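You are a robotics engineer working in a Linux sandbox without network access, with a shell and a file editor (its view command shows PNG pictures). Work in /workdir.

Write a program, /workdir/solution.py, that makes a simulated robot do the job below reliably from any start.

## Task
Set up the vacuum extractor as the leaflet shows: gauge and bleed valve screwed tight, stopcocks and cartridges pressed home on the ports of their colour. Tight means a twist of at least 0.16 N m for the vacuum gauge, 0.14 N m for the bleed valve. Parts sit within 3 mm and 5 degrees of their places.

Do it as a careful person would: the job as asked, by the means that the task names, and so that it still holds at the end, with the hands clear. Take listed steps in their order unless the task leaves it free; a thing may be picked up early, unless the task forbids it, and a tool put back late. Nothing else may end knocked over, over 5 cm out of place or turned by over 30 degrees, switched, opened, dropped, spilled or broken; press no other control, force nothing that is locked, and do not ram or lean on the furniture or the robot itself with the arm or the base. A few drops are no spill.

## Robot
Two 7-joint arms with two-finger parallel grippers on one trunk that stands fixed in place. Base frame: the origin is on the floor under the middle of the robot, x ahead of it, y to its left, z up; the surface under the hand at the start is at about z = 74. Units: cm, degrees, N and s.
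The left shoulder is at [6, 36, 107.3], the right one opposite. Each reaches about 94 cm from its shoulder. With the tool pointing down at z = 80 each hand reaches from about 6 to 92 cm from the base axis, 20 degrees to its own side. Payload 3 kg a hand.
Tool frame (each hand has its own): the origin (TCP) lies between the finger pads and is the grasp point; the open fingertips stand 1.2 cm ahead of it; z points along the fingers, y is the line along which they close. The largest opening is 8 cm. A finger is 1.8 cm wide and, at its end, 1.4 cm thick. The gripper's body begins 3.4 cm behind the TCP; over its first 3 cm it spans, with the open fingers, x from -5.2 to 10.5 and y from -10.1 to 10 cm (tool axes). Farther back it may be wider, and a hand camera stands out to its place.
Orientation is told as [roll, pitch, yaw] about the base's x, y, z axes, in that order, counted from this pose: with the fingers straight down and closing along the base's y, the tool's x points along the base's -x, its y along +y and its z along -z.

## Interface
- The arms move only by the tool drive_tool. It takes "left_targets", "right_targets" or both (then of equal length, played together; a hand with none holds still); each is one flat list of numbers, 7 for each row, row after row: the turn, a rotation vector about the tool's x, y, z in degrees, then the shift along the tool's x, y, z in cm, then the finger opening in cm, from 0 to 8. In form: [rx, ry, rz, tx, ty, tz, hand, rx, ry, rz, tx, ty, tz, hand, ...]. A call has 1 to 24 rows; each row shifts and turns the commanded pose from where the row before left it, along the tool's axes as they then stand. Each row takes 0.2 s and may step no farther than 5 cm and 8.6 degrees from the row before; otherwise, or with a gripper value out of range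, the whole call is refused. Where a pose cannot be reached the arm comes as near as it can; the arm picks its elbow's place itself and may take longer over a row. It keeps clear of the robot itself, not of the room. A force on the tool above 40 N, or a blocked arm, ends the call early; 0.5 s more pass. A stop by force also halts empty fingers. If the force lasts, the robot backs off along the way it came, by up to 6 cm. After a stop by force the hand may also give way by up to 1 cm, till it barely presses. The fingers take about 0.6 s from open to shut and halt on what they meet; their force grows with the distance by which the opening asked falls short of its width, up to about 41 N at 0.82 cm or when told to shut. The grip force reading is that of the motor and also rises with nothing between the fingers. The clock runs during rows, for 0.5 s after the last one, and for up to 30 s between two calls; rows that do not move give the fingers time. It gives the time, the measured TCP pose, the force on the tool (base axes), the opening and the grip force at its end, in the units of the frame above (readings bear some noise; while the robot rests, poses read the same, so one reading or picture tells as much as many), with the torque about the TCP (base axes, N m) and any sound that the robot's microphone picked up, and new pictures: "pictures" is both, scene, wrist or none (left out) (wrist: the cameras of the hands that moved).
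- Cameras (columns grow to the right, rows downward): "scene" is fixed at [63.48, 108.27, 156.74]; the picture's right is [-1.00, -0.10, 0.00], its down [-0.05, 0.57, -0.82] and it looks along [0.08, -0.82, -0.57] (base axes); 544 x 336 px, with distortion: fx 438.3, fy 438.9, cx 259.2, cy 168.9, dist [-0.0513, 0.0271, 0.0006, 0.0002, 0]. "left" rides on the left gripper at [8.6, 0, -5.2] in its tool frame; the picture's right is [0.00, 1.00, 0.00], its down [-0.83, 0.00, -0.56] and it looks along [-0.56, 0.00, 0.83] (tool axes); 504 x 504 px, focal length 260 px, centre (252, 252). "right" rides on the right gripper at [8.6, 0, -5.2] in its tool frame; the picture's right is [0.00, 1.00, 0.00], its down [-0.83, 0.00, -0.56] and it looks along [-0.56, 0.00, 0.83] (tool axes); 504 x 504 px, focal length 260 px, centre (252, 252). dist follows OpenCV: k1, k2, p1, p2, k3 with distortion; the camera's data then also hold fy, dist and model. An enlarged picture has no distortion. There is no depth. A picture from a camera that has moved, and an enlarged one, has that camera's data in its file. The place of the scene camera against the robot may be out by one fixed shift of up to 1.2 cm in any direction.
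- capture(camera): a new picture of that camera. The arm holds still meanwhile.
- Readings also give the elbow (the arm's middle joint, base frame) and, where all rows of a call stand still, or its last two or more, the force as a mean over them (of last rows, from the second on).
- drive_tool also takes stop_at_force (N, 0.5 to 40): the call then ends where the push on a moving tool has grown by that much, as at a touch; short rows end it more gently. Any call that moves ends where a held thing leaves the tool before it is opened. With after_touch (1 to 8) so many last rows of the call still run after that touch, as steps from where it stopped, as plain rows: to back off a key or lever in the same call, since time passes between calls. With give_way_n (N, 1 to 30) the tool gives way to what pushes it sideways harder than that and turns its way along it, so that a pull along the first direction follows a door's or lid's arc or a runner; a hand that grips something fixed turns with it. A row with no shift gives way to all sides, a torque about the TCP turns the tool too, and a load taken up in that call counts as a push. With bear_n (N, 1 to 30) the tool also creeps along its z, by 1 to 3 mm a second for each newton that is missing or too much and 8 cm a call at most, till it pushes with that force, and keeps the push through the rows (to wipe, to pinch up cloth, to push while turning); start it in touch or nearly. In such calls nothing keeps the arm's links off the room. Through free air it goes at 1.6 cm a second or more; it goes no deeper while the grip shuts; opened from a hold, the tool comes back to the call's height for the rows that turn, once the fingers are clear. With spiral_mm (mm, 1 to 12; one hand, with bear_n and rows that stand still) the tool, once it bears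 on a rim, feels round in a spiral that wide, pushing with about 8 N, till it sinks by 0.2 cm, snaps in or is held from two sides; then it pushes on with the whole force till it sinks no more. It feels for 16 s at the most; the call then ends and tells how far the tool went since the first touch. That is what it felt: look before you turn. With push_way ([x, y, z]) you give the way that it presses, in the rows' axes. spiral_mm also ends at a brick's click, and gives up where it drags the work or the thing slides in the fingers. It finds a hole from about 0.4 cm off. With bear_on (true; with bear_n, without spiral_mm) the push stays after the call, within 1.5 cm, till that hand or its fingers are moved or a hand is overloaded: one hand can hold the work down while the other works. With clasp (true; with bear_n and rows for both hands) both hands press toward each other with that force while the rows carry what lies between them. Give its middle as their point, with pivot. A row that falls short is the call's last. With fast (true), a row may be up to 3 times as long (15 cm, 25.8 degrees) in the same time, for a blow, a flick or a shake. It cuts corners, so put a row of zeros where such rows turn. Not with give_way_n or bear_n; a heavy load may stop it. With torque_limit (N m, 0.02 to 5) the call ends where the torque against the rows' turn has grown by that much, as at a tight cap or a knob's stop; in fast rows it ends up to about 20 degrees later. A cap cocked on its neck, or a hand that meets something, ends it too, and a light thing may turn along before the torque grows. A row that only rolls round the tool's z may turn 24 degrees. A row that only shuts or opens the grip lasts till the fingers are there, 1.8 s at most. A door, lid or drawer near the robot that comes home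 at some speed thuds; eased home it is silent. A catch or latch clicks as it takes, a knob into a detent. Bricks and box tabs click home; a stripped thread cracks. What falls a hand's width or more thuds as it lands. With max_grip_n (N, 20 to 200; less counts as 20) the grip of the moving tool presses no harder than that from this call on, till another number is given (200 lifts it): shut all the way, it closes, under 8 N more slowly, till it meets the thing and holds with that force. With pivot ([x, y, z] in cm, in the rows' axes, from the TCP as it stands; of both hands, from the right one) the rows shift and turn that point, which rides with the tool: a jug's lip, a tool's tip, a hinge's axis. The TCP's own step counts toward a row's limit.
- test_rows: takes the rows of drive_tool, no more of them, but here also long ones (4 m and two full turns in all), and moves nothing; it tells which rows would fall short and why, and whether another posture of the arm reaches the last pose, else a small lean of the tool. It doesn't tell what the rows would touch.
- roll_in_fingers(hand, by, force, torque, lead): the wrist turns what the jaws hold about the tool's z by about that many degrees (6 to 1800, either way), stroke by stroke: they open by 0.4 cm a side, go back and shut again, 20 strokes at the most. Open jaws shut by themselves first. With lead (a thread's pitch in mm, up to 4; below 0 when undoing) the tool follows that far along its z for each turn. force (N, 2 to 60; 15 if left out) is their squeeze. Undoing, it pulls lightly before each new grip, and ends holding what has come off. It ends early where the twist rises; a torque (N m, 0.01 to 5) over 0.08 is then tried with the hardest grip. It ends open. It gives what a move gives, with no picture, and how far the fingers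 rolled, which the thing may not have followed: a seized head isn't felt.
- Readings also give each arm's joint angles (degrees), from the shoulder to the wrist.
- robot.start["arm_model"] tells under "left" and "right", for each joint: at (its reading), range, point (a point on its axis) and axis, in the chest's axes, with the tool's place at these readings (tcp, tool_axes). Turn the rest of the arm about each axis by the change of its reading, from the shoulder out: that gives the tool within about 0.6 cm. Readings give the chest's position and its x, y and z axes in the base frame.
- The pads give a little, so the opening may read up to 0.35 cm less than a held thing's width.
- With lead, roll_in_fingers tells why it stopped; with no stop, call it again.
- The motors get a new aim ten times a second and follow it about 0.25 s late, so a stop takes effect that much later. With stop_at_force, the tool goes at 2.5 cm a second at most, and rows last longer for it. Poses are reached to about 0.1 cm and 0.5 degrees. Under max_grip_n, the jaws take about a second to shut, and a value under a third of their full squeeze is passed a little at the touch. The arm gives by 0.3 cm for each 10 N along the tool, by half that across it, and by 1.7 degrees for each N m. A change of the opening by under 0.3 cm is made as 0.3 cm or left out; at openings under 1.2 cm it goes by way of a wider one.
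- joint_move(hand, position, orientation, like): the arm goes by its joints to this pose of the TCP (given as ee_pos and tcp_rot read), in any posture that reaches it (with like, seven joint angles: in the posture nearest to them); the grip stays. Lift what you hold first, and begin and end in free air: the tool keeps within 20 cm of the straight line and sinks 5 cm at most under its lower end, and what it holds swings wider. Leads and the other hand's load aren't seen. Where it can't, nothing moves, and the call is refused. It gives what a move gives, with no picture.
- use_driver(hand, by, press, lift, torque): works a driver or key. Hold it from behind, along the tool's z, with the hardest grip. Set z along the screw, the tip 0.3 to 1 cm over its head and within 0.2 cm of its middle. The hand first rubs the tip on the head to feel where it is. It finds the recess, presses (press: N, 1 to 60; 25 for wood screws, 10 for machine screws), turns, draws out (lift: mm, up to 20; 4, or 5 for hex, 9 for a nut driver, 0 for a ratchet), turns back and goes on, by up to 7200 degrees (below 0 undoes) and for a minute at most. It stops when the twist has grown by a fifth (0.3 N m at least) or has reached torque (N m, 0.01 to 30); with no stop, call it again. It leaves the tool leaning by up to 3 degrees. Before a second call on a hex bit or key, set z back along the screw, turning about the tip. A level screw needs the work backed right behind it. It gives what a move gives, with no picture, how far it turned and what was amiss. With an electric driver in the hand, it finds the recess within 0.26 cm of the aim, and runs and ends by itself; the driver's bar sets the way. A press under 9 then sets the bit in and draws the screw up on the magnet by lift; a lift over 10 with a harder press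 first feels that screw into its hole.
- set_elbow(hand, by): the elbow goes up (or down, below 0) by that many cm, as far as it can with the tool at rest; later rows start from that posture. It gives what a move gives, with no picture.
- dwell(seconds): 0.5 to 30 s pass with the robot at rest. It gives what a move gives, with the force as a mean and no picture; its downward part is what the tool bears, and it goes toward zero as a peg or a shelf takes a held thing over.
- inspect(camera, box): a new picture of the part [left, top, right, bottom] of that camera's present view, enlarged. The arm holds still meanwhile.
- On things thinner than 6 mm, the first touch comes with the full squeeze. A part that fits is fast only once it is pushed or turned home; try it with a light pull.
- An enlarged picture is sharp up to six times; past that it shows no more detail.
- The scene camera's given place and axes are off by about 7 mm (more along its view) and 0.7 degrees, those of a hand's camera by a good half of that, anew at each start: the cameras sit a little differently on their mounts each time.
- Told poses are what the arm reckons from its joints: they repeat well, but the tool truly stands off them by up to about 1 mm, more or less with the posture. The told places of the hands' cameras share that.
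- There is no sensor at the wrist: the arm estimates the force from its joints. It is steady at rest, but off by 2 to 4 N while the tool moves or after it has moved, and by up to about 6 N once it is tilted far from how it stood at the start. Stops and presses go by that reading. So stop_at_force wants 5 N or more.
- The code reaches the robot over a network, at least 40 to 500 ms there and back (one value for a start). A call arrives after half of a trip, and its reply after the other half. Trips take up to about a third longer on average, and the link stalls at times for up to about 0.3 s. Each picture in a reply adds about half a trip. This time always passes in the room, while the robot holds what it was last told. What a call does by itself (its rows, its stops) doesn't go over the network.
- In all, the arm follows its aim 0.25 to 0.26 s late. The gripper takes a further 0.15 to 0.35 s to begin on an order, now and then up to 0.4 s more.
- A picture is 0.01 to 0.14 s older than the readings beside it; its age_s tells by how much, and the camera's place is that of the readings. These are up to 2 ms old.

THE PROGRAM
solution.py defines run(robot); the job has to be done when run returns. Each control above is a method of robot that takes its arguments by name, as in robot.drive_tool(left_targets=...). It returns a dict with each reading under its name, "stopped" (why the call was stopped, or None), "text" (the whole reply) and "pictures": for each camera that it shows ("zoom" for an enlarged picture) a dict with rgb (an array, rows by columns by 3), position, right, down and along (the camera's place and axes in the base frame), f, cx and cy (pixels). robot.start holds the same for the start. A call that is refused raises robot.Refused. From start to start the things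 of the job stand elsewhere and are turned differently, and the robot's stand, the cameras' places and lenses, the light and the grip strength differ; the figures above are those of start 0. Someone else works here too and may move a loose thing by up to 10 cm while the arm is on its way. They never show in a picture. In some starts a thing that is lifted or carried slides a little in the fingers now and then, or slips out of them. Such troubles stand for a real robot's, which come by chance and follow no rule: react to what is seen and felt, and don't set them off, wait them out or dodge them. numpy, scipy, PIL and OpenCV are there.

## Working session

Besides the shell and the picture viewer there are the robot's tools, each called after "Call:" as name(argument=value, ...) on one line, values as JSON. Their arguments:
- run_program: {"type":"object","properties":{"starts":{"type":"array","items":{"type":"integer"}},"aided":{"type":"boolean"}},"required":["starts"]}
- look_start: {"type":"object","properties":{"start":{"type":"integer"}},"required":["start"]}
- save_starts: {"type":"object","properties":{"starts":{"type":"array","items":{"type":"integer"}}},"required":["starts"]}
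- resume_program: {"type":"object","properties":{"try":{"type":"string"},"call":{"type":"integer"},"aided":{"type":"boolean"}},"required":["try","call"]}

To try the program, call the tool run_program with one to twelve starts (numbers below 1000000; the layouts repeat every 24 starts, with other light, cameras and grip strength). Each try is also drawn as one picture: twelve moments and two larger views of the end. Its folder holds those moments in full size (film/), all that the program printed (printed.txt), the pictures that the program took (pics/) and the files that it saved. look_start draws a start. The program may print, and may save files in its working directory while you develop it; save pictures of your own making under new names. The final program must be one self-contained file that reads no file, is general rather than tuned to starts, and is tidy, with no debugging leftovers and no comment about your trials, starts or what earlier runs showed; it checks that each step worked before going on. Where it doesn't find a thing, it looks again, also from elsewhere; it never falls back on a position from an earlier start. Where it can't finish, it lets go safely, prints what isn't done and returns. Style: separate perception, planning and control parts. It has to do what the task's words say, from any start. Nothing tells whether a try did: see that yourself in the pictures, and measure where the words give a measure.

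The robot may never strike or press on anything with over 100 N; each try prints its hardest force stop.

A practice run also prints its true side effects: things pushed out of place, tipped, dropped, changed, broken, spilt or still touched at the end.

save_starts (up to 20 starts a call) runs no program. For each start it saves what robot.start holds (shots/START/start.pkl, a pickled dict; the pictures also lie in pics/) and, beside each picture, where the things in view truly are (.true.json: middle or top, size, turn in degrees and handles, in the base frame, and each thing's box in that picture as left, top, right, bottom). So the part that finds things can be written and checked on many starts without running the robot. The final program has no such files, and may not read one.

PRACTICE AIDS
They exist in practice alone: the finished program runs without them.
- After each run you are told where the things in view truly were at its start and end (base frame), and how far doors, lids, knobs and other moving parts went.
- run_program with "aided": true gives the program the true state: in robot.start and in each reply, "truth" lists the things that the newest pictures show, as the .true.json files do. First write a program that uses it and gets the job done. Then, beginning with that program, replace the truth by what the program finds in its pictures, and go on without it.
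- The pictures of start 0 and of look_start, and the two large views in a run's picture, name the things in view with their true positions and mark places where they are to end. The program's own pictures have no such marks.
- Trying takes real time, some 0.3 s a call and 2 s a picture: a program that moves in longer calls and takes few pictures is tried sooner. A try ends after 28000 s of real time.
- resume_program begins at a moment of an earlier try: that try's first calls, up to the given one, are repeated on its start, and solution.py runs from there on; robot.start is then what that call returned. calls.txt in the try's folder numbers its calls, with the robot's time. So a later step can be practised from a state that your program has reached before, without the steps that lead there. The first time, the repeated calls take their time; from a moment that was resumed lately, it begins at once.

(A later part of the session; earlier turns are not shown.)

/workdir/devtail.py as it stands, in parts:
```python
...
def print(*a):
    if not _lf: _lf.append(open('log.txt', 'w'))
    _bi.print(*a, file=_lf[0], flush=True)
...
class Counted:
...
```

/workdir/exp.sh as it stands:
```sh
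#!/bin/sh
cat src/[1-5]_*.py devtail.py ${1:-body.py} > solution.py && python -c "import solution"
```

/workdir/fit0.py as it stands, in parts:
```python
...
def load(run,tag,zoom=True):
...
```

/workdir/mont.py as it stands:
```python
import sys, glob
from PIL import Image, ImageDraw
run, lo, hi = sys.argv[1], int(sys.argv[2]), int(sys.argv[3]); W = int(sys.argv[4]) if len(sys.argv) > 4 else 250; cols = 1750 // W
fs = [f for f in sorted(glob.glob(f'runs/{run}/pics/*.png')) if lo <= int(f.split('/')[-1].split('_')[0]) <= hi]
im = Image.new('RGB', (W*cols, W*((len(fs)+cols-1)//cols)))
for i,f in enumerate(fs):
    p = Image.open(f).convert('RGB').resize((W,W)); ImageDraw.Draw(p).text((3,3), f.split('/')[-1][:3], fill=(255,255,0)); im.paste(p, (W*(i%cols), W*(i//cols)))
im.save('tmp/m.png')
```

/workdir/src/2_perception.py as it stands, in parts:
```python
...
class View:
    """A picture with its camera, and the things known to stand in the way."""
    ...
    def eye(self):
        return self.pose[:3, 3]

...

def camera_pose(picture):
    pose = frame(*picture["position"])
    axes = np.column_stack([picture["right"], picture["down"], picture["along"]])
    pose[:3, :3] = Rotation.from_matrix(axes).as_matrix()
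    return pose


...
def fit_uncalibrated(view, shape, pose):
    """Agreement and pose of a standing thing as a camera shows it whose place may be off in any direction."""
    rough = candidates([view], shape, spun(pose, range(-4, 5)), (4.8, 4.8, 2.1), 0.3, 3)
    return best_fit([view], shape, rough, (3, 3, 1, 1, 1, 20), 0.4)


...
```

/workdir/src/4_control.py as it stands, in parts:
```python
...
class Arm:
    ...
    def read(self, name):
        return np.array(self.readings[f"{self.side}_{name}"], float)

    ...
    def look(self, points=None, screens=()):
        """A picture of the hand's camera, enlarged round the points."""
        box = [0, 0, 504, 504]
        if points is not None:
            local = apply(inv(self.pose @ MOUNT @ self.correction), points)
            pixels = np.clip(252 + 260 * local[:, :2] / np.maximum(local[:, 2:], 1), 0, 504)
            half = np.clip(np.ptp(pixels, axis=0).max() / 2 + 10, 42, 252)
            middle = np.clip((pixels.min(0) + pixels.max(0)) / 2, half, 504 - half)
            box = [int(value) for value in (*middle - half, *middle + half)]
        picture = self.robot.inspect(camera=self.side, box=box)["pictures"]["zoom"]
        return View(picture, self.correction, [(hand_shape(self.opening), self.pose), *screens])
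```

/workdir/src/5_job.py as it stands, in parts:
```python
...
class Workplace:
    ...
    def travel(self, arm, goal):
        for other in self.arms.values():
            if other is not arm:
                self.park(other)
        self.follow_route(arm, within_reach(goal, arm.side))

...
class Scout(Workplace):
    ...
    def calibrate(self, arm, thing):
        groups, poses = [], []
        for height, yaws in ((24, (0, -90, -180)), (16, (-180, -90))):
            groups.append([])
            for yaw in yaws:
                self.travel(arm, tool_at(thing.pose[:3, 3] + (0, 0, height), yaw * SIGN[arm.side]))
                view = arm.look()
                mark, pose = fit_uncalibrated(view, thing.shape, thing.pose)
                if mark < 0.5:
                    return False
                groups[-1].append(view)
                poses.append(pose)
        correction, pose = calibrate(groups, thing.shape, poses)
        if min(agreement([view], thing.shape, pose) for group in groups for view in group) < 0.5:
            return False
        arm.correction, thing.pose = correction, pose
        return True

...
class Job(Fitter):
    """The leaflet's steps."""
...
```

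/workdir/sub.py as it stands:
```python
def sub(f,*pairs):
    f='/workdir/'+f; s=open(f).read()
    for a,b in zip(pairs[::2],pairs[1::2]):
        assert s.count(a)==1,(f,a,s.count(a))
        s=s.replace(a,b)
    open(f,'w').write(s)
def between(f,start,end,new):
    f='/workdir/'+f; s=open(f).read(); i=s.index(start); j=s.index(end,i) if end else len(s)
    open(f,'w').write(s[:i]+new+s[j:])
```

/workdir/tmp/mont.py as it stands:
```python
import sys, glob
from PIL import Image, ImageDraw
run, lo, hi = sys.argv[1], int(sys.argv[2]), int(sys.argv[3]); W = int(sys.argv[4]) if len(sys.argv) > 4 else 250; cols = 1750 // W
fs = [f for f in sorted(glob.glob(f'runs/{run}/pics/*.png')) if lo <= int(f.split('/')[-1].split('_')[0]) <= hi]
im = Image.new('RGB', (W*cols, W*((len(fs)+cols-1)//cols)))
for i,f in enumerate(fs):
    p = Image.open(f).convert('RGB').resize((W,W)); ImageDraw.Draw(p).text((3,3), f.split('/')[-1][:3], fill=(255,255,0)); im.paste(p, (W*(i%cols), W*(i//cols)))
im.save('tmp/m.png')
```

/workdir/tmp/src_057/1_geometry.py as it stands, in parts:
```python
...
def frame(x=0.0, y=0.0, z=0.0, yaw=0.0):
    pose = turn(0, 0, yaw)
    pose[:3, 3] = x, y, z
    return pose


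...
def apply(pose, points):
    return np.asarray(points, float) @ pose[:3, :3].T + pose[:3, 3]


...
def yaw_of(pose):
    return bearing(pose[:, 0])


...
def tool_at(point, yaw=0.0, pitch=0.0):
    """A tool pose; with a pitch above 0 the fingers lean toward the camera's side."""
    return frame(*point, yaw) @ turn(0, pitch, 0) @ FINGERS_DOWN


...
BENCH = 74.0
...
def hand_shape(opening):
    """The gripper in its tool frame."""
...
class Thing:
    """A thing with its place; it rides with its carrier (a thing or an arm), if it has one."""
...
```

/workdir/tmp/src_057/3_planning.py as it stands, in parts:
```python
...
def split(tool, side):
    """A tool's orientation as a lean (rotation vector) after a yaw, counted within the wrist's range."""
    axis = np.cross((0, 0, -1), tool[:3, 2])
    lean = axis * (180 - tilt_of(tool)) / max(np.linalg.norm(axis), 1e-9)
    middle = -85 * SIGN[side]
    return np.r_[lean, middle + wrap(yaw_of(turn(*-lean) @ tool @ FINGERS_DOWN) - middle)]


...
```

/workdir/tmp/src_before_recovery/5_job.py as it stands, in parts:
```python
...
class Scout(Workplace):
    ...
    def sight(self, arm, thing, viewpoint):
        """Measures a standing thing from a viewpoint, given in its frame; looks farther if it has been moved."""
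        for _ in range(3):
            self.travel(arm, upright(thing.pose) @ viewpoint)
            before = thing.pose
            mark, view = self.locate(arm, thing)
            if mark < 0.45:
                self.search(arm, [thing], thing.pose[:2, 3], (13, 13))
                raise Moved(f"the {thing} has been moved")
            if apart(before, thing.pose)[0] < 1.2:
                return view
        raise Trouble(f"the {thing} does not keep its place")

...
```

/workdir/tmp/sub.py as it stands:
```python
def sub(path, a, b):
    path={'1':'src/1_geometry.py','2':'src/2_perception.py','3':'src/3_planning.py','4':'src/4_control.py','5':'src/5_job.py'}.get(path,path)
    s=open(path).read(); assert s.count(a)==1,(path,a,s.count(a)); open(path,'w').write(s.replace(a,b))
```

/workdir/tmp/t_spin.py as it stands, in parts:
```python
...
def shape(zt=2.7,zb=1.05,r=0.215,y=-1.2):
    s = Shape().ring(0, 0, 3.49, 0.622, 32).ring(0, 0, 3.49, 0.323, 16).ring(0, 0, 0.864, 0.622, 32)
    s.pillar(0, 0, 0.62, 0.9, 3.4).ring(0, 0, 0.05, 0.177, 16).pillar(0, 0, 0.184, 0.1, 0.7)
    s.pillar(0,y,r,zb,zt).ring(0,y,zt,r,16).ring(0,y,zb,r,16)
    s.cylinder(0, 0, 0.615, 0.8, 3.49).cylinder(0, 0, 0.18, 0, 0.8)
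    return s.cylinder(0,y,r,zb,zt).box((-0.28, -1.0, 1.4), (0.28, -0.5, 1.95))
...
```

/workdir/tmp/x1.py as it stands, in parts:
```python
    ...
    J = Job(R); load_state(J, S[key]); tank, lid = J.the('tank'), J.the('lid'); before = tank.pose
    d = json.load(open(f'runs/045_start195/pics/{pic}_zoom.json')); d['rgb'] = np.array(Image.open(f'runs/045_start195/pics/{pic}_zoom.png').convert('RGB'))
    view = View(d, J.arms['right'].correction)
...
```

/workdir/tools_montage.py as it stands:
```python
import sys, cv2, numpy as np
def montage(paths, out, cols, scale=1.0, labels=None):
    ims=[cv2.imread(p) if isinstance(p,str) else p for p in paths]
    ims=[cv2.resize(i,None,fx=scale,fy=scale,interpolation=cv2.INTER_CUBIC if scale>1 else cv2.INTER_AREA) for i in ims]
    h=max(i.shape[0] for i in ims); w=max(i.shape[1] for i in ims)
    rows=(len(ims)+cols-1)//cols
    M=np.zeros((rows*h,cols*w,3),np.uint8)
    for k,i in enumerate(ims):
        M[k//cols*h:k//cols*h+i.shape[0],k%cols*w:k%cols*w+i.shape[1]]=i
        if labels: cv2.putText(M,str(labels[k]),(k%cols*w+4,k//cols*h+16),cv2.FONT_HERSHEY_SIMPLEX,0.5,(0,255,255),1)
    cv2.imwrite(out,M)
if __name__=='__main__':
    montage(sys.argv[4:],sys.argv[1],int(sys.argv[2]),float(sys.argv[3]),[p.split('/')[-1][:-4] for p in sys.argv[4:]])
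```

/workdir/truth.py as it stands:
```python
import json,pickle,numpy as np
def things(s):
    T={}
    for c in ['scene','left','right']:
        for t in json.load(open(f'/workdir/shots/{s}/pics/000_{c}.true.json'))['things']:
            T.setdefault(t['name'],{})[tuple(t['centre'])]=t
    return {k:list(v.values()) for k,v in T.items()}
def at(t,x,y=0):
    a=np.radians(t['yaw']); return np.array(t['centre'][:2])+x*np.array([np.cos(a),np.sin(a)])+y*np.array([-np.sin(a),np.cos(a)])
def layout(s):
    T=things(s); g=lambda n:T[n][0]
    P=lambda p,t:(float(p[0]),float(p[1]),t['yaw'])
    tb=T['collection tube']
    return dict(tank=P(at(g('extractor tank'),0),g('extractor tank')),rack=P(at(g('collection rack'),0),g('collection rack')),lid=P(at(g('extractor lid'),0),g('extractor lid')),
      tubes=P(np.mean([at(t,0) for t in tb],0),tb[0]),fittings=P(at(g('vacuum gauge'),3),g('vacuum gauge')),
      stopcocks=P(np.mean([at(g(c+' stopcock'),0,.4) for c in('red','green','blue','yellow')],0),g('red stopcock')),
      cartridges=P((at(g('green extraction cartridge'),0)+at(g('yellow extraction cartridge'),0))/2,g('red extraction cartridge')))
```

View /workdir/tmp/m.png

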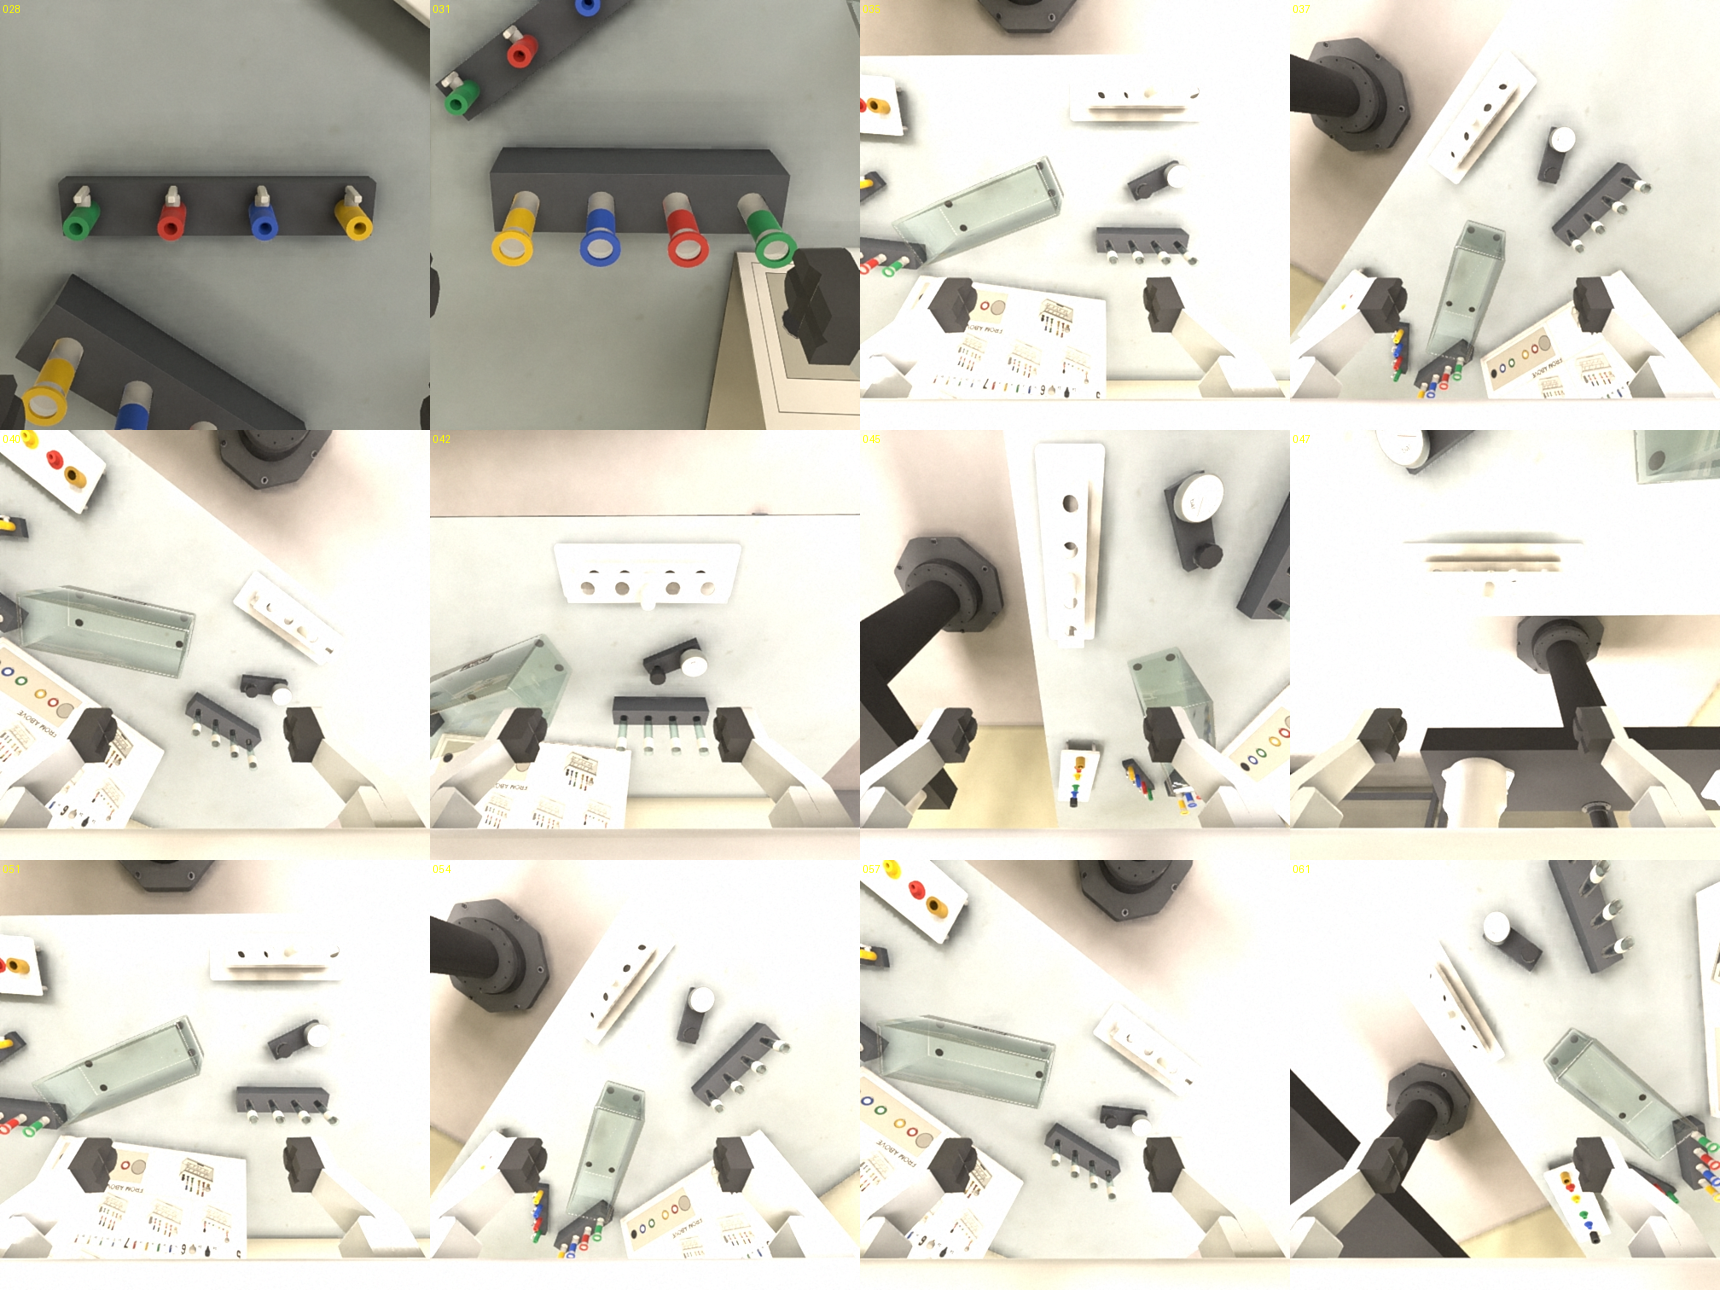

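```bash
cd /workdir && cat > tmp/b_exp.py <<'E'

def run(robot):
    J = Job(Counted(robot)); arm = J.arms['left']; rack = Thing('rack', frame(58.2, 30.5, BENCH, -90))
    def shot(box, tag):
        r = arm.robot.inspect(camera='left', box=box); p = r['pictures']['zoom']['rgb']
        _bi.print(tag, box, 'mean %.0f sat %.2f' % (p.mean(), (p.min(2) >= 250).mean()), 'patch', p.shape)
    for yaw in (0, -180):
        J.travel(arm, tool_at((58.2, 30.5, 98), yaw))
        for k in range(3): shot([0, 0, 504, 504], 'full')
        arm.look(apply(rack.pose, rack.shape.corners))
        shot([150, 100, 350, 300], 'crop'); shot([150, 100, 350, 300], 'crop'); shot([0, 0, 504, 504], 'full')
        p = arm.robot.capture(camera='left')['pictures']['left']['rgb']; _bi.print('capture', p.mean())
        arm.robot.dwell(seconds=3); shot([0, 0, 504, 504], 'full after dwell')
    for yaw, pitch in ((-180, 25), (-90, 0), (-135, 0), (30, 0)):
        J.travel(arm, tool_at((58.2, 30.5, 98), yaw, pitch)); shot([0, 0, 504, 504], f'{yaw} {pitch}')
E
./exp.sh tmp/b_exp.py; python - <<'E'
import glob,cv2,numpy as np,re
rows=[]
for d in sorted(glob.glob('/workdir/runs/0[3-5]*_start*')):
    f=d+'/pics/000_left.png'; g=d+'/pics/000_right.png'
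    try:
        a=cv2.imread(f); b=cv2.imread(g)
        rows.append((round(float((a.min(2)>=250).mean()),2),round(float(a.mean())),round(float((b.min(2)>=250).mean()),2),round(float(b.mean())),d.split('/')[-1]))
    except Exception: pass
print(len(rows)); print(sorted(rows,reverse=True)[:12]); print(sorted(rows,key=lambda r:-r[2])[:12]); print(sorted(rows,key=lambda r:r[1])[:5])
E
```

```text
156
[(0.2, 220, 0.0, 149, '059_start238'), (0.01, 171, 0.0, 126, '056_start225'), (0.0, 161, 0.0, 164, '043_start184'), (0.0, 157, 0.0, 162, '057_start104'), (0.0, 157, 0.0, 144, '036_start4'), (0.0, 157, 0.0, 144, '035_start4'), (0.0, 151, 0.0, 133, '039_start166'), (0.0, 147, 0.0, 143, '055_start207'), (0.0, 147, 0.0, 110, '057_start102'), (0.0, 146, 0.0, 137, '059_start230'), (0.0, 146, 0.0, 127, '059_start227'), (0.0, 144, 0.0, 120, '032_start134')]
[(0.0, 140, 0.01, 171, '056_start226'), (0.0, 106, 0.0, 118, '030_start110'), (0.0, 103, 0.0, 99, '030_start111'), (0.0, 110, 0.0, 102, '030_start112'), (0.0, 123, 0.0, 113, '030_start113'), (0.0, 109, 0.0, 102, '030_start114'), (0.0, 110, 0.0, 85, '030_start115'), (0.0, 106, 0.0, 100, '030_start116'), (0.0, 97, 0.0, 108, '030_start117'), (0.0, 112, 0.0, 110, '030_start118'), (0.0, 110, 0.0, 110, '030_start119'), (0.0, 131, 0.0, 107, '031_start120')]
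[(0.0, 94, 0.0, 89, '059_start234'), (0.0, 95, 0.0, 101, '036_start20'), (0.0, 95, 0.0, 113, '038_start154'), (0.0, 95, 0.0, 97, '057_start109'), (0.0, 96, 0.0, 115, '057_start100')][ WARN:0@3.355] global loadsave.cpp:275 findDecoder imread_('/workdir/runs/040_start176/pics/000_left.png'): can't open/read file: check file path/integrity
[ WARN:0@3.355] global loadsave.cpp:275 findDecoder imread_('/workdir/runs/040_start176/pics/000_right.png'): can't open/read file: check file path/integrity
[ WARN:0@3.356] global loadsave.cpp:275 findDecoder imread_('/workdir/runs/041_start176/pics/000_left.png'): can't open/read file: check file path/integrity
[ WARN:0@3.356] global loadsave.cpp:275 findDecoder imread_('/workdir/runs/041_start176/pics/000_right.png'): can't open/read file: check file path/integrity
[ WARN:0@3.356] global loadsave.cpp:275 findDecoder imread_('/workdir/runs/042_start176/pics/000_left.png'): can't open/read file: check file path/integrity
[ WARN:0@3.356] global loadsave.cpp:275 findDecoder imread_('/workdir/runs/042_start176/pics/000_right.png'): can't open/read file: check file path/integrity
[ WARN:0@4.547] global loadsave.cpp:275 findDecoder imread_('/workdir/runs/046_start195/pics/000_left.png'): can't open/read file: check file path/integrity
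[ WARN:0@4.548] global loadsave.cpp:275 findDecoder imread_('/workdir/runs/046_start195/pics/000_right.png'): can't open/read file: check file path/integrity
[ WARN:0@4.548] global loadsave.cpp:275 findDecoder imread_('/workdir/runs/047_start195/pics/000_left.png'): can't open/read file: check file path/integrity
[ WARN:0@4.548] global loadsave.cpp:275 findDecoder imread_('/workdir/runs/047_start195/pics/000_right.png'): can't open/read file: check file path/integrity
[ WARN:0@4.548] global loadsave.cpp:275 findDecoder imread_('/workdir/runs/048_start195/pics/000_left.png'): can't open/read file: check file path/integrity
[ WARN:0@4.548] global loadsave.cpp:275 findDecoder imread_('/workdir/runs/048_start195/pics/000_right.png'): can't open/read file: check file path/integrity
[ WARN:0@4.548] global loadsave.cpp:275 findDecoder imread_('/workdir/runs/049_start195/pics/000_left.png'): can't open/read file: check file path/integrity
[ WARN:0@4.548] global loadsave.cpp:275 findDecoder imread_('/workdir/runs/049_start195/pics/000_right.png'): can't open/read file: check file path/integrity
[ WARN:0@4.548] global loadsave.cpp:275 findDecoder imread_('/workdir/runs/050_start195/pics/000_left.png'): can't open/read file: check file path/integrity
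[ WARN:0@4.548] global loadsave.cpp:275 findDecoder imread_('/workdir/runs/050_start195/pics/000_right.png'): can't open/read file: check file path/integrity
[ WARN:0@4.548] global loadsave.cpp:275 findDecoder imread_('/workdir/runs/051_start195/pics/000_left.png'): can't open/read file: check file path/integrity
[ WARN:0@4.548] global loadsave.cpp:275 findDecoder imread_('/workdir/runs/051_start195/pics/000_right.png'): can't open/read file: check file path/integrity
[ WARN:0@4.633] global loadsave.cpp:275 findDecoder imread_('/workdir/runs/053_start195/pics/000_left.png'): can't open/read file: check file path/integrity
[ WARN:0@4.633] global loadsave.cpp:275 findDecoder imread_('/workdir/runs/053_start195/pics/000_right.png'): can't open/read file: check file path/integrity
[ WARN:0@4.634] global loadsave.cpp:275 findDecoder imread_('/workdir/runs/054_start195/pics/000_left.png'): can't open/read file: check file path/integrity
[ WARN:0@4.634] global loadsave.cpp:275 findDecoder imread_('/workdir/runs/054_start195/pics/000_right.png'): can't open/read file: check file path/integrity
[ WARN:0@6.143] global loadsave.cpp:275 findDecoder imread_('/workdir/runs/058_start100/pics/000_left.png'): can't open/read file: check file path/integrity
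[ WARN:0@6.143] global loadsave.cpp:275 findDecoder imread_('/workdir/runs/058_start100/pics/000_right.png'): can't open/read file: check file path/integrity
```

Call:
run_program(starts=[238], aided=true)

```text
start 238: the program ran to its end; ended at 37 s after 33 calls; force stops 0; side effects: none; picture: runs/060_start238/film.png
truly, at the start (base frame, cm): extractor tank middle [75.7, 4.8, 79.8], turned -68.0 degrees; collection rack middle [58.2, 30.5, 79.0], turned -90.0 degrees; collection tube middle [84.2, 39.6, 79.3], turned -91.0 degrees; collection tube middle [84.1, 35.1, 79.3], turned -91.0 degrees; collection tube middle [84.1, 30.6, 79.3], turned -91.0 degrees; collection tube middle [84.0, 26.1, 79.3], turned -91.0 degrees; extractor lid middle [58.8, -21.1, 76.6], turned -95.0 degrees; vacuum gauge middle [70.7, 37.4, 76.5], turned -63.0 degrees; bleed valve middle [73.5, 32.1, 76.4], turned -63.0 degrees; red stopcock middle [76.3, -26.7, 76.3], turned -60.0 degrees; yellow stopcock middle [71.9, -18.9, 76.3], turned -60.0 degrees; green stopcock middle [78.6, -30.6, 76.3], turned -60.0 degrees; blue stopcock middle [74.1, -22.8, 76.3], turned -60.0 degrees; red extraction cartridge middle [86.9, -19.0, 78.2], turned -98.0 degrees; yellow extraction cartridge middle [85.7, -27.9, 78.2], turned -98.0 degrees; green extraction cartridge middle [87.5, -14.5, 78.2], turned -98.0 degrees
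truly, at the end (base frame, cm): extractor tank middle [75.7, 4.8, 79.8], turned -68.0 degrees; collection rack middle [58.2, 30.5, 79.0], turned -90.0 degrees; collection tube middle [84.2, 39.6, 79.3], turned -91.0 degrees; collection tube middle [84.1, 35.1, 79.3], turned -91.0 degrees; collection tube middle [84.1, 30.6, 79.3], turned -91.0 degrees; collection tube middle [84.0, 26.1, 79.3], turned -91.0 degrees; extractor lid middle [58.8, -21.1, 76.6], turned -95.0 degrees; vacuum gauge middle [70.7, 37.4, 76.5], turned -63.0 degrees; bleed valve middle [73.5, 32.1, 76.4], turned -63.0 degrees; red stopcock middle [76.3, -26.7, 76.3], turned -60.0 degrees; yellow stopcock middle [71.9, -18.9, 76.3], turned -60.0 degrees; green stopcock middle [78.6, -30.6, 76.3], turned -60.0 degrees; blue stopcock middle [74.1, -22.8, 76.3], turned -60.0 degrees; red extraction cartridge middle [86.9, -19.0, 78.2], turned -98.0 degrees; yellow extraction cartridge middle [85.7, -27.9, 78.2], turned -98.0 degrees; green extraction cartridge middle [87.5, -14.5, 78.2], turned -98.0 degrees
full [0, 0, 504, 504] mean 219 sat 0.09 patch (504, 504, 3)
full [0, 0, 504, 504] mean 217 sat 0.08 patch (504, 504, 3)
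full [0, 0, 504, 504] mean 218 sat 0.09 patch (504, 504, 3)
crop [150, 100, 350, 300] mean 225 sat 0.29 patch (504, 504, 3)
crop [150, 100, 350, 300] mean 216 sat 0.25 patch (504, 504, 3)
full [0, 0, 504, 504] mean 211 sat 0.07 patch (504, 504, 3)
capture 215.70814961787184
full after dwell [0, 0, 504, 504] mean 217 sat 0.08 patch (504, 504, 3)
full [0, 0, 504, 504] mean 193 sat 0.11 patch (504, 504, 3)
full [0, 0, 504, 504] mean 204 sat 0.25 patch (504, 504, 3)
full [0, 0, 504, 504] mean 187 sat 0.07 patch (504, 504, 3)
crop [150, 100, 350, 300] mean 200 sat 0.25 patch (504, 504, 3)
crop [150, 100, 350, 300] mean 196 sat 0.23 patch (504, 504, 3)
full [0, 0, 504, 504] mean 206 sat 0.28 patch (504, 504, 3)
capture 194.34815785882253
full after dwell [0, 0, 504, 504] mean 186 sat 0.07 patch (504, 504, 3)
-180 25 [0, 0, 504, 504] mean 212 sat 0.20 patch (504, 504, 3)
-90 0 [0, 0, 504, 504] mean 190 sat 0.07 patch (504, 504, 3)
-135 0 [0, 0, 504, 504] mean 194 sat 0.13 patch (504, 504, 3)
30 0 [0, 0, 504, 504] mean 209 sat 0.06 patch (504, 504, 3)
```

```bash
cd /workdir && cat > tmp/t_238.py <<'E'
from dev import *
import json
def pic(f):
    j=json.load(open(f[:-3]+'json')); j['rgb']=cv2.imread(f)[...,::-1].copy(); return j
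rack=Thing('rack',frame(58.2,30.5,BENCH,-90))
fs=sorted(glob.glob('runs/060_start238/pics/*zoom.png'))+[f for f in sorted(glob.glob('runs/059_start238/pics/*zoom.png')) if int(f.split('/')[-1][:3])>=35]
for f in fs:
    p=pic(f); v=View(p,np.eye(4)); m,P=fit_uncalibrated(v,rack.shape,rack.pose)
    print(f[5:8],f.split('/')[-1][:3],'glare %.2f mean %.0f mark %.2f'%((p['rgb'].min(2)>=250).mean(),p['rgb'].mean(),m),P[:3,3].round(2),round(yaw_of(P),1))
E
cat runs/060_start238/pics/00*zoom.json | head -c 600; echo; python tmp/t_238.py; python - <<'E'
import glob,cv2,numpy as np
for r in ('056_start225','056_start226','043_start184','059_start230','059_start227'):
    g=[(cv2.imread(f).min(2)>=250).mean() for f in sorted(glob.glob(f'/workdir/runs/{r}/pics/*zoom.png'))]
    print(r,len(g),np.round(np.percentile(g,[50,75,90,100]),2), sum(x>0.12 for x in g))
E
```

```text
{"position": [49.47, 30.47, 103.18], "right": [0.001, 1.0, -0.0002], "down": [0.8275, -0.0007, 0.5615], "along": [0.5615, -0.0007, -0.8275], "f": 260.1, "cx": 252.0, "cy": 252.0, "age_s": 0.099}{"position": [49.48, 30.47, 103.18], "right": [0.001, 1.0, -0.0002], "down": [0.8275, -0.0007, 0.5615], "along": [0.5615, -0.0007, -0.8275], "f": 260.1, "cx": 252.0, "cy": 252.0, "age_s": 0.099}{"position": [49.47, 30.47, 103.18], "right": [0.0009, 1.0, -0.0001], "down": [0.8274, -0.0007, 0.5616], "along": [0.5616, -0.0006, -0.8275], "f": 260.1, "cx": 252.0, "cy": 252.0, "age_s": 0.099}{"position": [49.
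060 003 glare 0.09 mean 219 mark 0.68 [57.79 29.71 73.85] -89.9
060 005 glare 0.08 mean 217 mark 0.70 [57.81 29.71 73.81] -90.0
060 006 glare 0.09 mean 218 mark 0.69 [57.8  29.71 73.82] -90.1
060 007 glare 0.26 mean 228 mark 0.62 [57.83 29.7  73.77] -89.9
060 008 glare 0.29 mean 225 mark 0.64 [57.86 29.7  73.67] -89.9
060 009 glare 0.25 mean 216 mark 0.72 [57.85 29.7  73.65] -89.9
060 010 glare 0.07 mean 211 mark 0.73 [57.82 29.7  73.78] -90.1
060 013 glare 0.08 mean 217 mark 0.69 [57.81 29.7  73.8 ] -90.1
060 017 glare 0.11 mean 193 mark 0.51 [58.31 31.05 73.71] -89.8
060 018 glare 0.25 mean 204 mark 0.44 [58.31 31.04 73.69] -89.8
060 019 glare 0.07 mean 187 mark 0.56 [58.31 31.05 73.71] -89.9
060 020 glare 0.14 mean 206 mark 0.57 [58.31 31.05 73.68] -89.9
060 021 glare 0.25 mean 200 mark 0.58 [58.27 31.03 73.56] -89.9
060 022 glare 0.23 mean 196 mark 0.59 [58.27 31.03 73.55] -89.9
060 023 glare 0.28 mean 206 mark 0.42 [58.3  31.04 73.69] -89.8
060 027 glare 0.07 mean 186 mark 0.57 [58.3  31.05 73.71] -89.9
060 029 glare 0.20 mean 212 mark 0.52 [58.48 31.01 73.85] -90.1
060 032 glare 0.07 mean 190 mark 0.63 [57.37 30.64 73.75] -90.0
060 034 glare 0.13 mean 194 mark 0.52 [57.78 31.06 73.73] -89.9
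060 038 glare 0.06 mean 209 mark 0.72 [58.19 29.67 73.74] -89.9
059 035 glare 0.53 mean 231 mark 0.33 [58.44 28.58 72.6 ] -89.9
059 037 glare 0.19 mean 211 mark 0.47 [57.36 30.23 74.12] -89.9
059 040 glare 0.22 mean 220 mark 0.52 [58.   29.49 74.  ] -90.0
059 042 glare 0.17 mean 225 mark 0.65 [57.69 29.69 73.95] -89.9
059 045 glare 0.14 mean 200 mark 0.54 [57.35 30.62 73.85] -90.0
059 047 glare 0.51 mean 217 mark 0.32 [58.58 31.2  71.45] -88.7
059 051 glare 0.46 mean 229 mark 0.41 [57.65 29.61 73.83] -89.9
059 054 glare 0.43 mean 222 mark 0.32 [57.85 30.37 71.64] -89.5
059 057 glare 0.31 mean 224 mark 0.46 [58.01 29.44 73.92] -90.0
059 061 glare 0.31 mean 211 mark 0.37 [58.18 30.51 71.49] -89.8
056_start225 114 [0.   0.   0.01 0.13] 1
056_start226 114 [0.   0.   0.01 0.08] 0
043_start184 141 [0.   0.   0.   0.07] 0
059_start230 114 [0. 0. 0. 0.] 0
059_start227 114 [0. 0. 0. 0.] 0
```

```bash
cd /workdir && python - <<'E'
exec(open('tmp/sub.py').read())
sub('4','''        picture = self.robot.inspect(camera=self.side, box=box)["pictures"]["zoom"]
        return View(picture, self.correction, [(hand_shape(self.opening), self.pose), *screens])
''','''        return View(self.picture(box), self.correction, [(hand_shape(self.opening), self.pose), *screens])

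    def picture(self, box):
        """A picture of a part of the camera's view; as the exposure varies, one that is washed out is taken again."""
        pictures = []
        while len(pictures) < 5 and all(glare(picture) > 0.1 for picture in pictures):
            pictures.append(self.robot.inspect(camera=self.side, box=box)["pictures"]["zoom"])
        return min(pictures, key=glare)
''')
sub('2','''def camera_pose(picture):''','''def glare(picture):
    """The share of a picture that is washed out to white."""
    return (picture["rgb"].min(2) >= 250).mean()


def camera_pose(picture):''')
sub('5','''                if mark < 0.5:
                    return False''','''                if mark < 0.45:
                    return False''')
sub('5','''for view in group) < 0.5:''','''for view in group) < 0.45:''')
E
grep -n "" runs/059_start232/calls.txt | sed -n 95,200p | awk '{printf "%s %s %s; ", $1,$2,substr($4,1,4)}' | head -c 2500; ls runs/059_start232/pics | grep zoom.png | tr -d '\n' | sed 's/_zoom.png/ /g'
```

```text
95:95 217.4 driv; 96:96 219.4 driv; 97:97 219.6 insp; 98:98 224.4 insp; 99:99 225.8 driv; 100:100 228.1 driv; 101:101 230.0 driv; 102:102 247.3 driv; 103:103 248.6 driv; 104:104 250.5 driv; 105:105 252.1 driv; 106:106 254.0 driv; 107:107 255.9 driv; 108:108 256.1 insp; 109:109 257.5 insp; 110:110 258.8 driv; 111:111 261.4 driv; 112:112 263.7 driv; 113:113 265.2 driv; 114:114 269.0 driv; 115:115 269.2 insp; 116:116 276.8 driv; 117:117 278.7 driv; 118:118 278.9 insp; 119:119 284.6 driv; 120:120 286.1 driv; 121:121 286.4 insp; 122:122 291.9 driv; 123:123 292.1 insp; 124:124 295.0 driv; 125:125 295.2 insp; 126:126 296.3 driv; 127:127 298.2 driv; 128:128 300.6 driv; 129:129 302.3 driv; 130:130 306.7 driv; 131:131 306.9 insp; 132:132 307.7 insp; 133:133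 313.2 insp; 134:134 314.3 driv; 135:135 317.8 driv; 136:136 319.9 driv; 137:137 321.4 driv; 138:138 321.6 insp; 139:139 325.9 driv; 140:140 326.1 insp; 141:141 328.8 driv; 142:142 328.9 insp; 143:143 330.1 driv; 144:144 331.8 driv; 145:145 334.1 driv; 146:146 335.8 driv; 147:147 340.2 driv; 148:148 340.4 insp; 149:149 341.2 insp; 150:150 346.3 insp; 151:151 347.4 driv; 152:152 351.0 driv; 153:153 353.1 driv; 154:154 354.7 driv; 155:155 354.9 insp; 156:156 359.1 driv; 157:157 359.3 insp; 158:158 361.7 driv; 159:159 361.9 insp; 160:160 363.1 driv; 161:161 364.7 driv; 162:162 366.8 driv; 163:163 368.5 driv; 164:164 372.5 driv; 165:165 372.7 insp; 166:166 373.6 insp; 167:167 378.7 insp; 168:168 379.9 driv; 169:169 383.4 driv; 170:170 385.6 driv; 171:171 387.1 driv; 172:172 387.3 insp; 173:173 393.4 driv; 174:174 393.6 insp; 175:175 395.8 driv; 176:176 396.0 insp; 177:177 397.1 driv; 178:178 398.7 driv; 179:179 401.0 driv; 180:180 402.8 driv; 181:181 407.0 driv; 182:182 407.2 insp; 183:183 408.1 insp; 184:184 409.4 insp; 185:185 410.8 driv; 186:186 414.4 driv; 187:187 416.7 driv; 188:188 418.2 driv; 189:189 418.4 insp; 190:190 425.0 driv; 191:191 428.6 driv; 192:192 428.8 insp; 193:193 430.7 driv; 194:194 430.9 insp; 195:195 432.1 driv; 196:196 433.7 driv; 197:197 436.1 driv; 198:198 437.8 driv; 199:199 442.7 driv; 200:200 442.9 insp; 004 007 010 013 015 018 021 024 026 029 033 036 038 041 044 047 050 053 056 068 070 072 080 082 091 093 096 103 104 105 114 115 123 124 136 137 144 148 151 154 156 162 163 165 170 173 175 181 182 183 189 191 193 200 201 202 208 210 212 219 220 221 226 230 232 238 240 248 251 253 260 261 262 274 276 278 284 285 286 297 300 302 308 309 311 318 320 322 328 329 330 338 340 342 348 349 350 357 360 362 368 369 370 377 379 381 388 389 390 396 399 401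 408 409 410 418 420 422 428 429 430 436 438 440 447 448 449 455 
```

View /workdir/runs/059_start228/film.png

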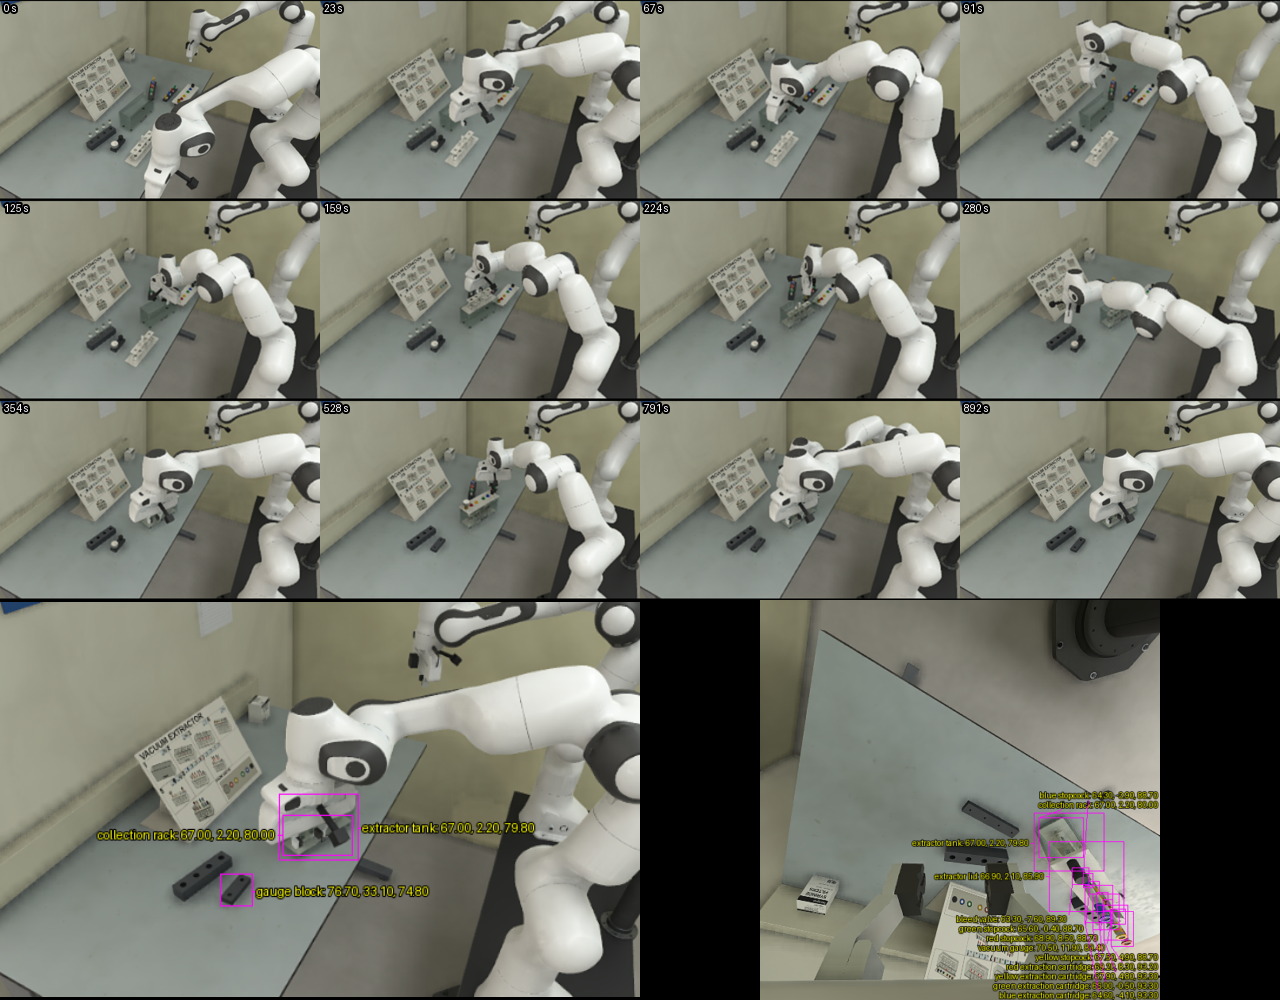

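```bash
cd /workdir && python mont.py 059_start232 80 156 350; sed -n 78,96p runs/059_start232/calls.txt | tr '\n' ';'
```

```text
78 183.2 s drive_tool;79 183.4 s inspect;80 184.2 s inspect;81 189.5 s inspect;82 191.6 s drive_tool;83 192.8 s drive_tool;84 194.5 s drive_tool;85 196.4 s drive_tool;86 198.3 s drive_tool;87 200.3 s drive_tool;88 204.5 s drive_tool;89 204.7 s inspect;90 210.1 s inspect;91 211.3 s drive_tool;92 212.5 s drive_tool;93 214.4 s drive_tool;94 215.5 s drive_tool;95 217.4 s drive_tool;96 219.4 s drive_tool;
```

View /workdir/tmp/m.png

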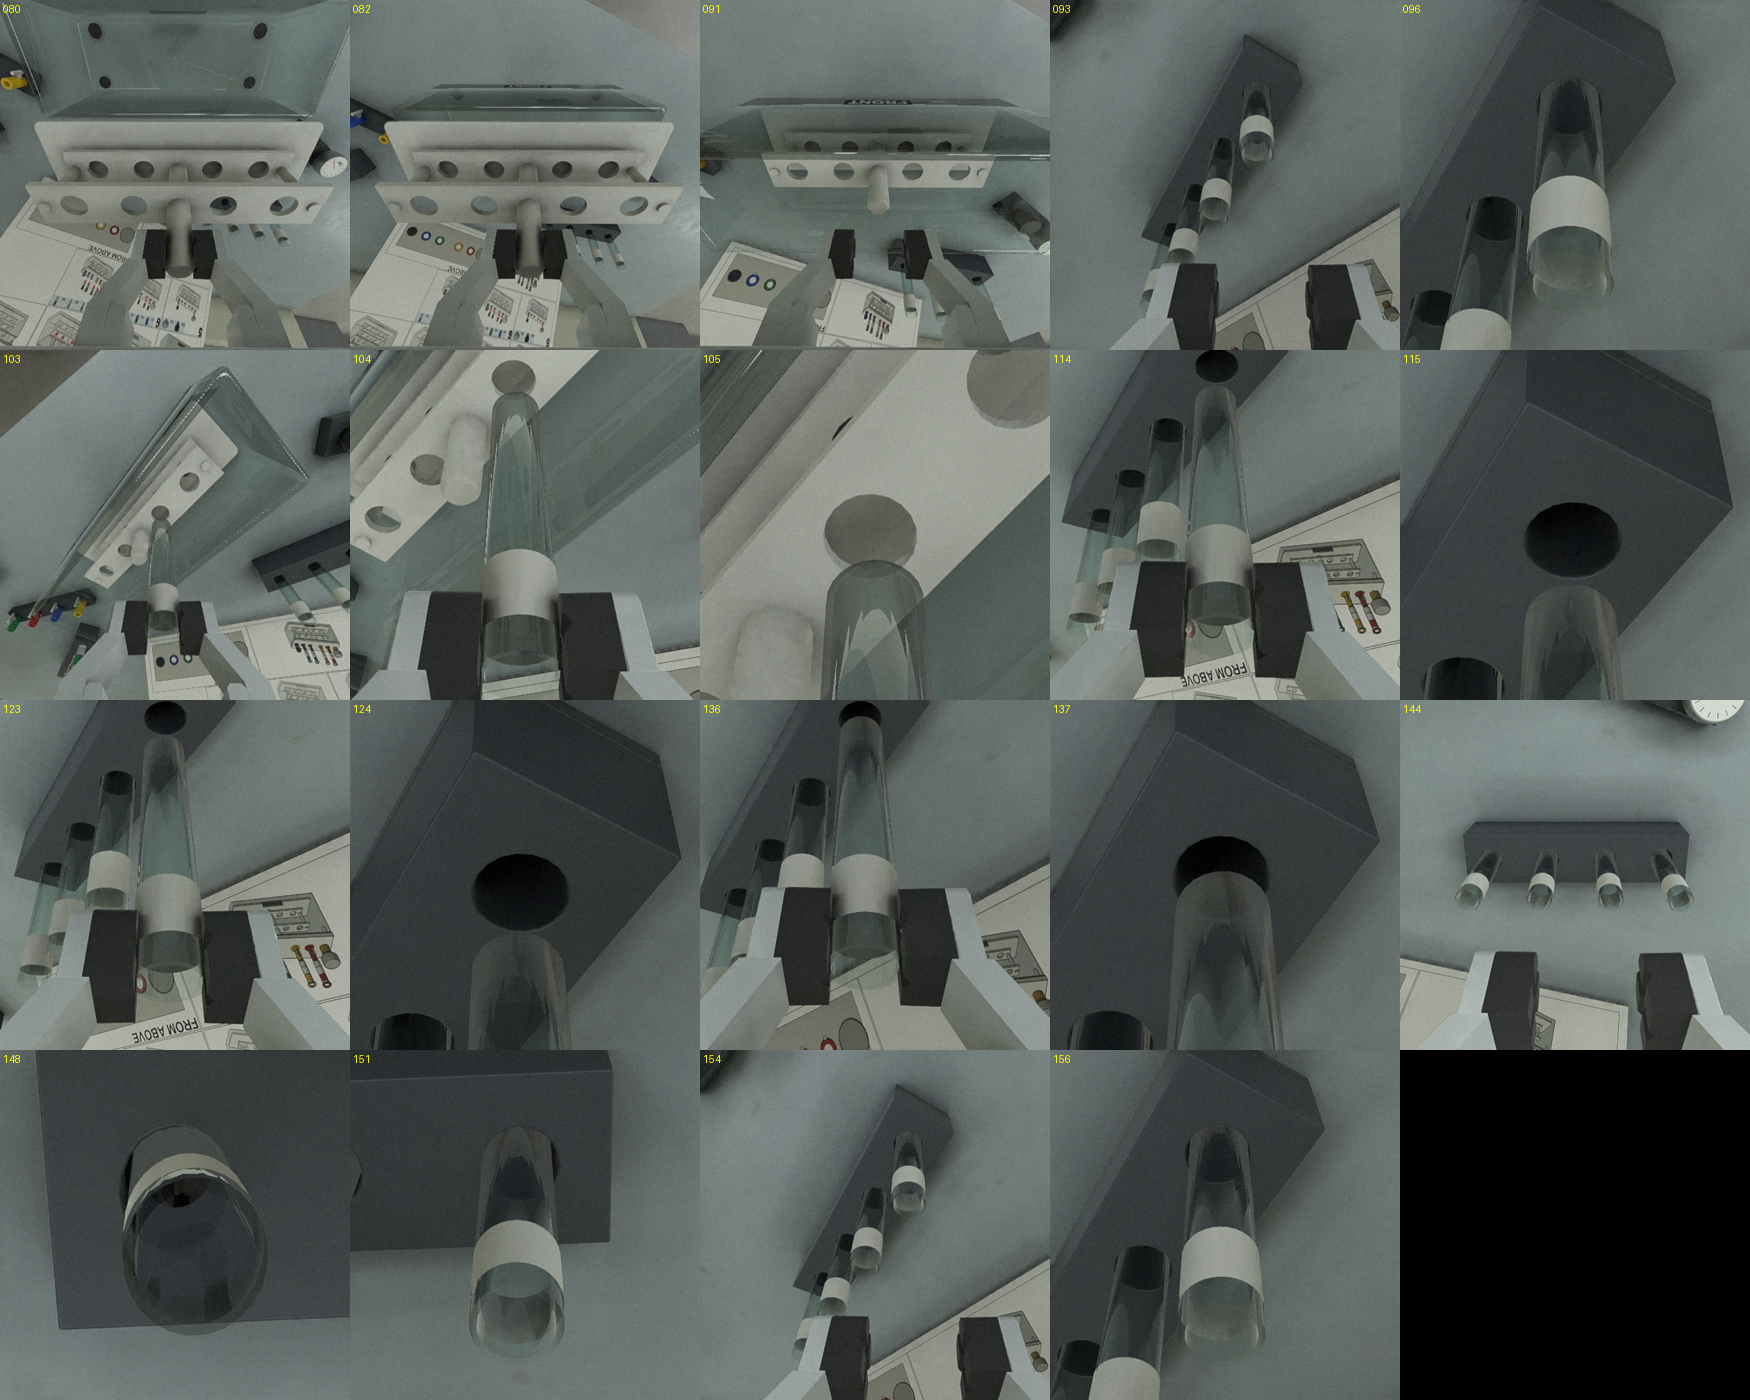

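```bash
cd /workdir && cat src/[1-5]_*.py > solution.py && python -c "import solution" && awk 'length>120' src/*.py | wc -l && cp solution.py tmp/final_061.py
```

```text
0
```

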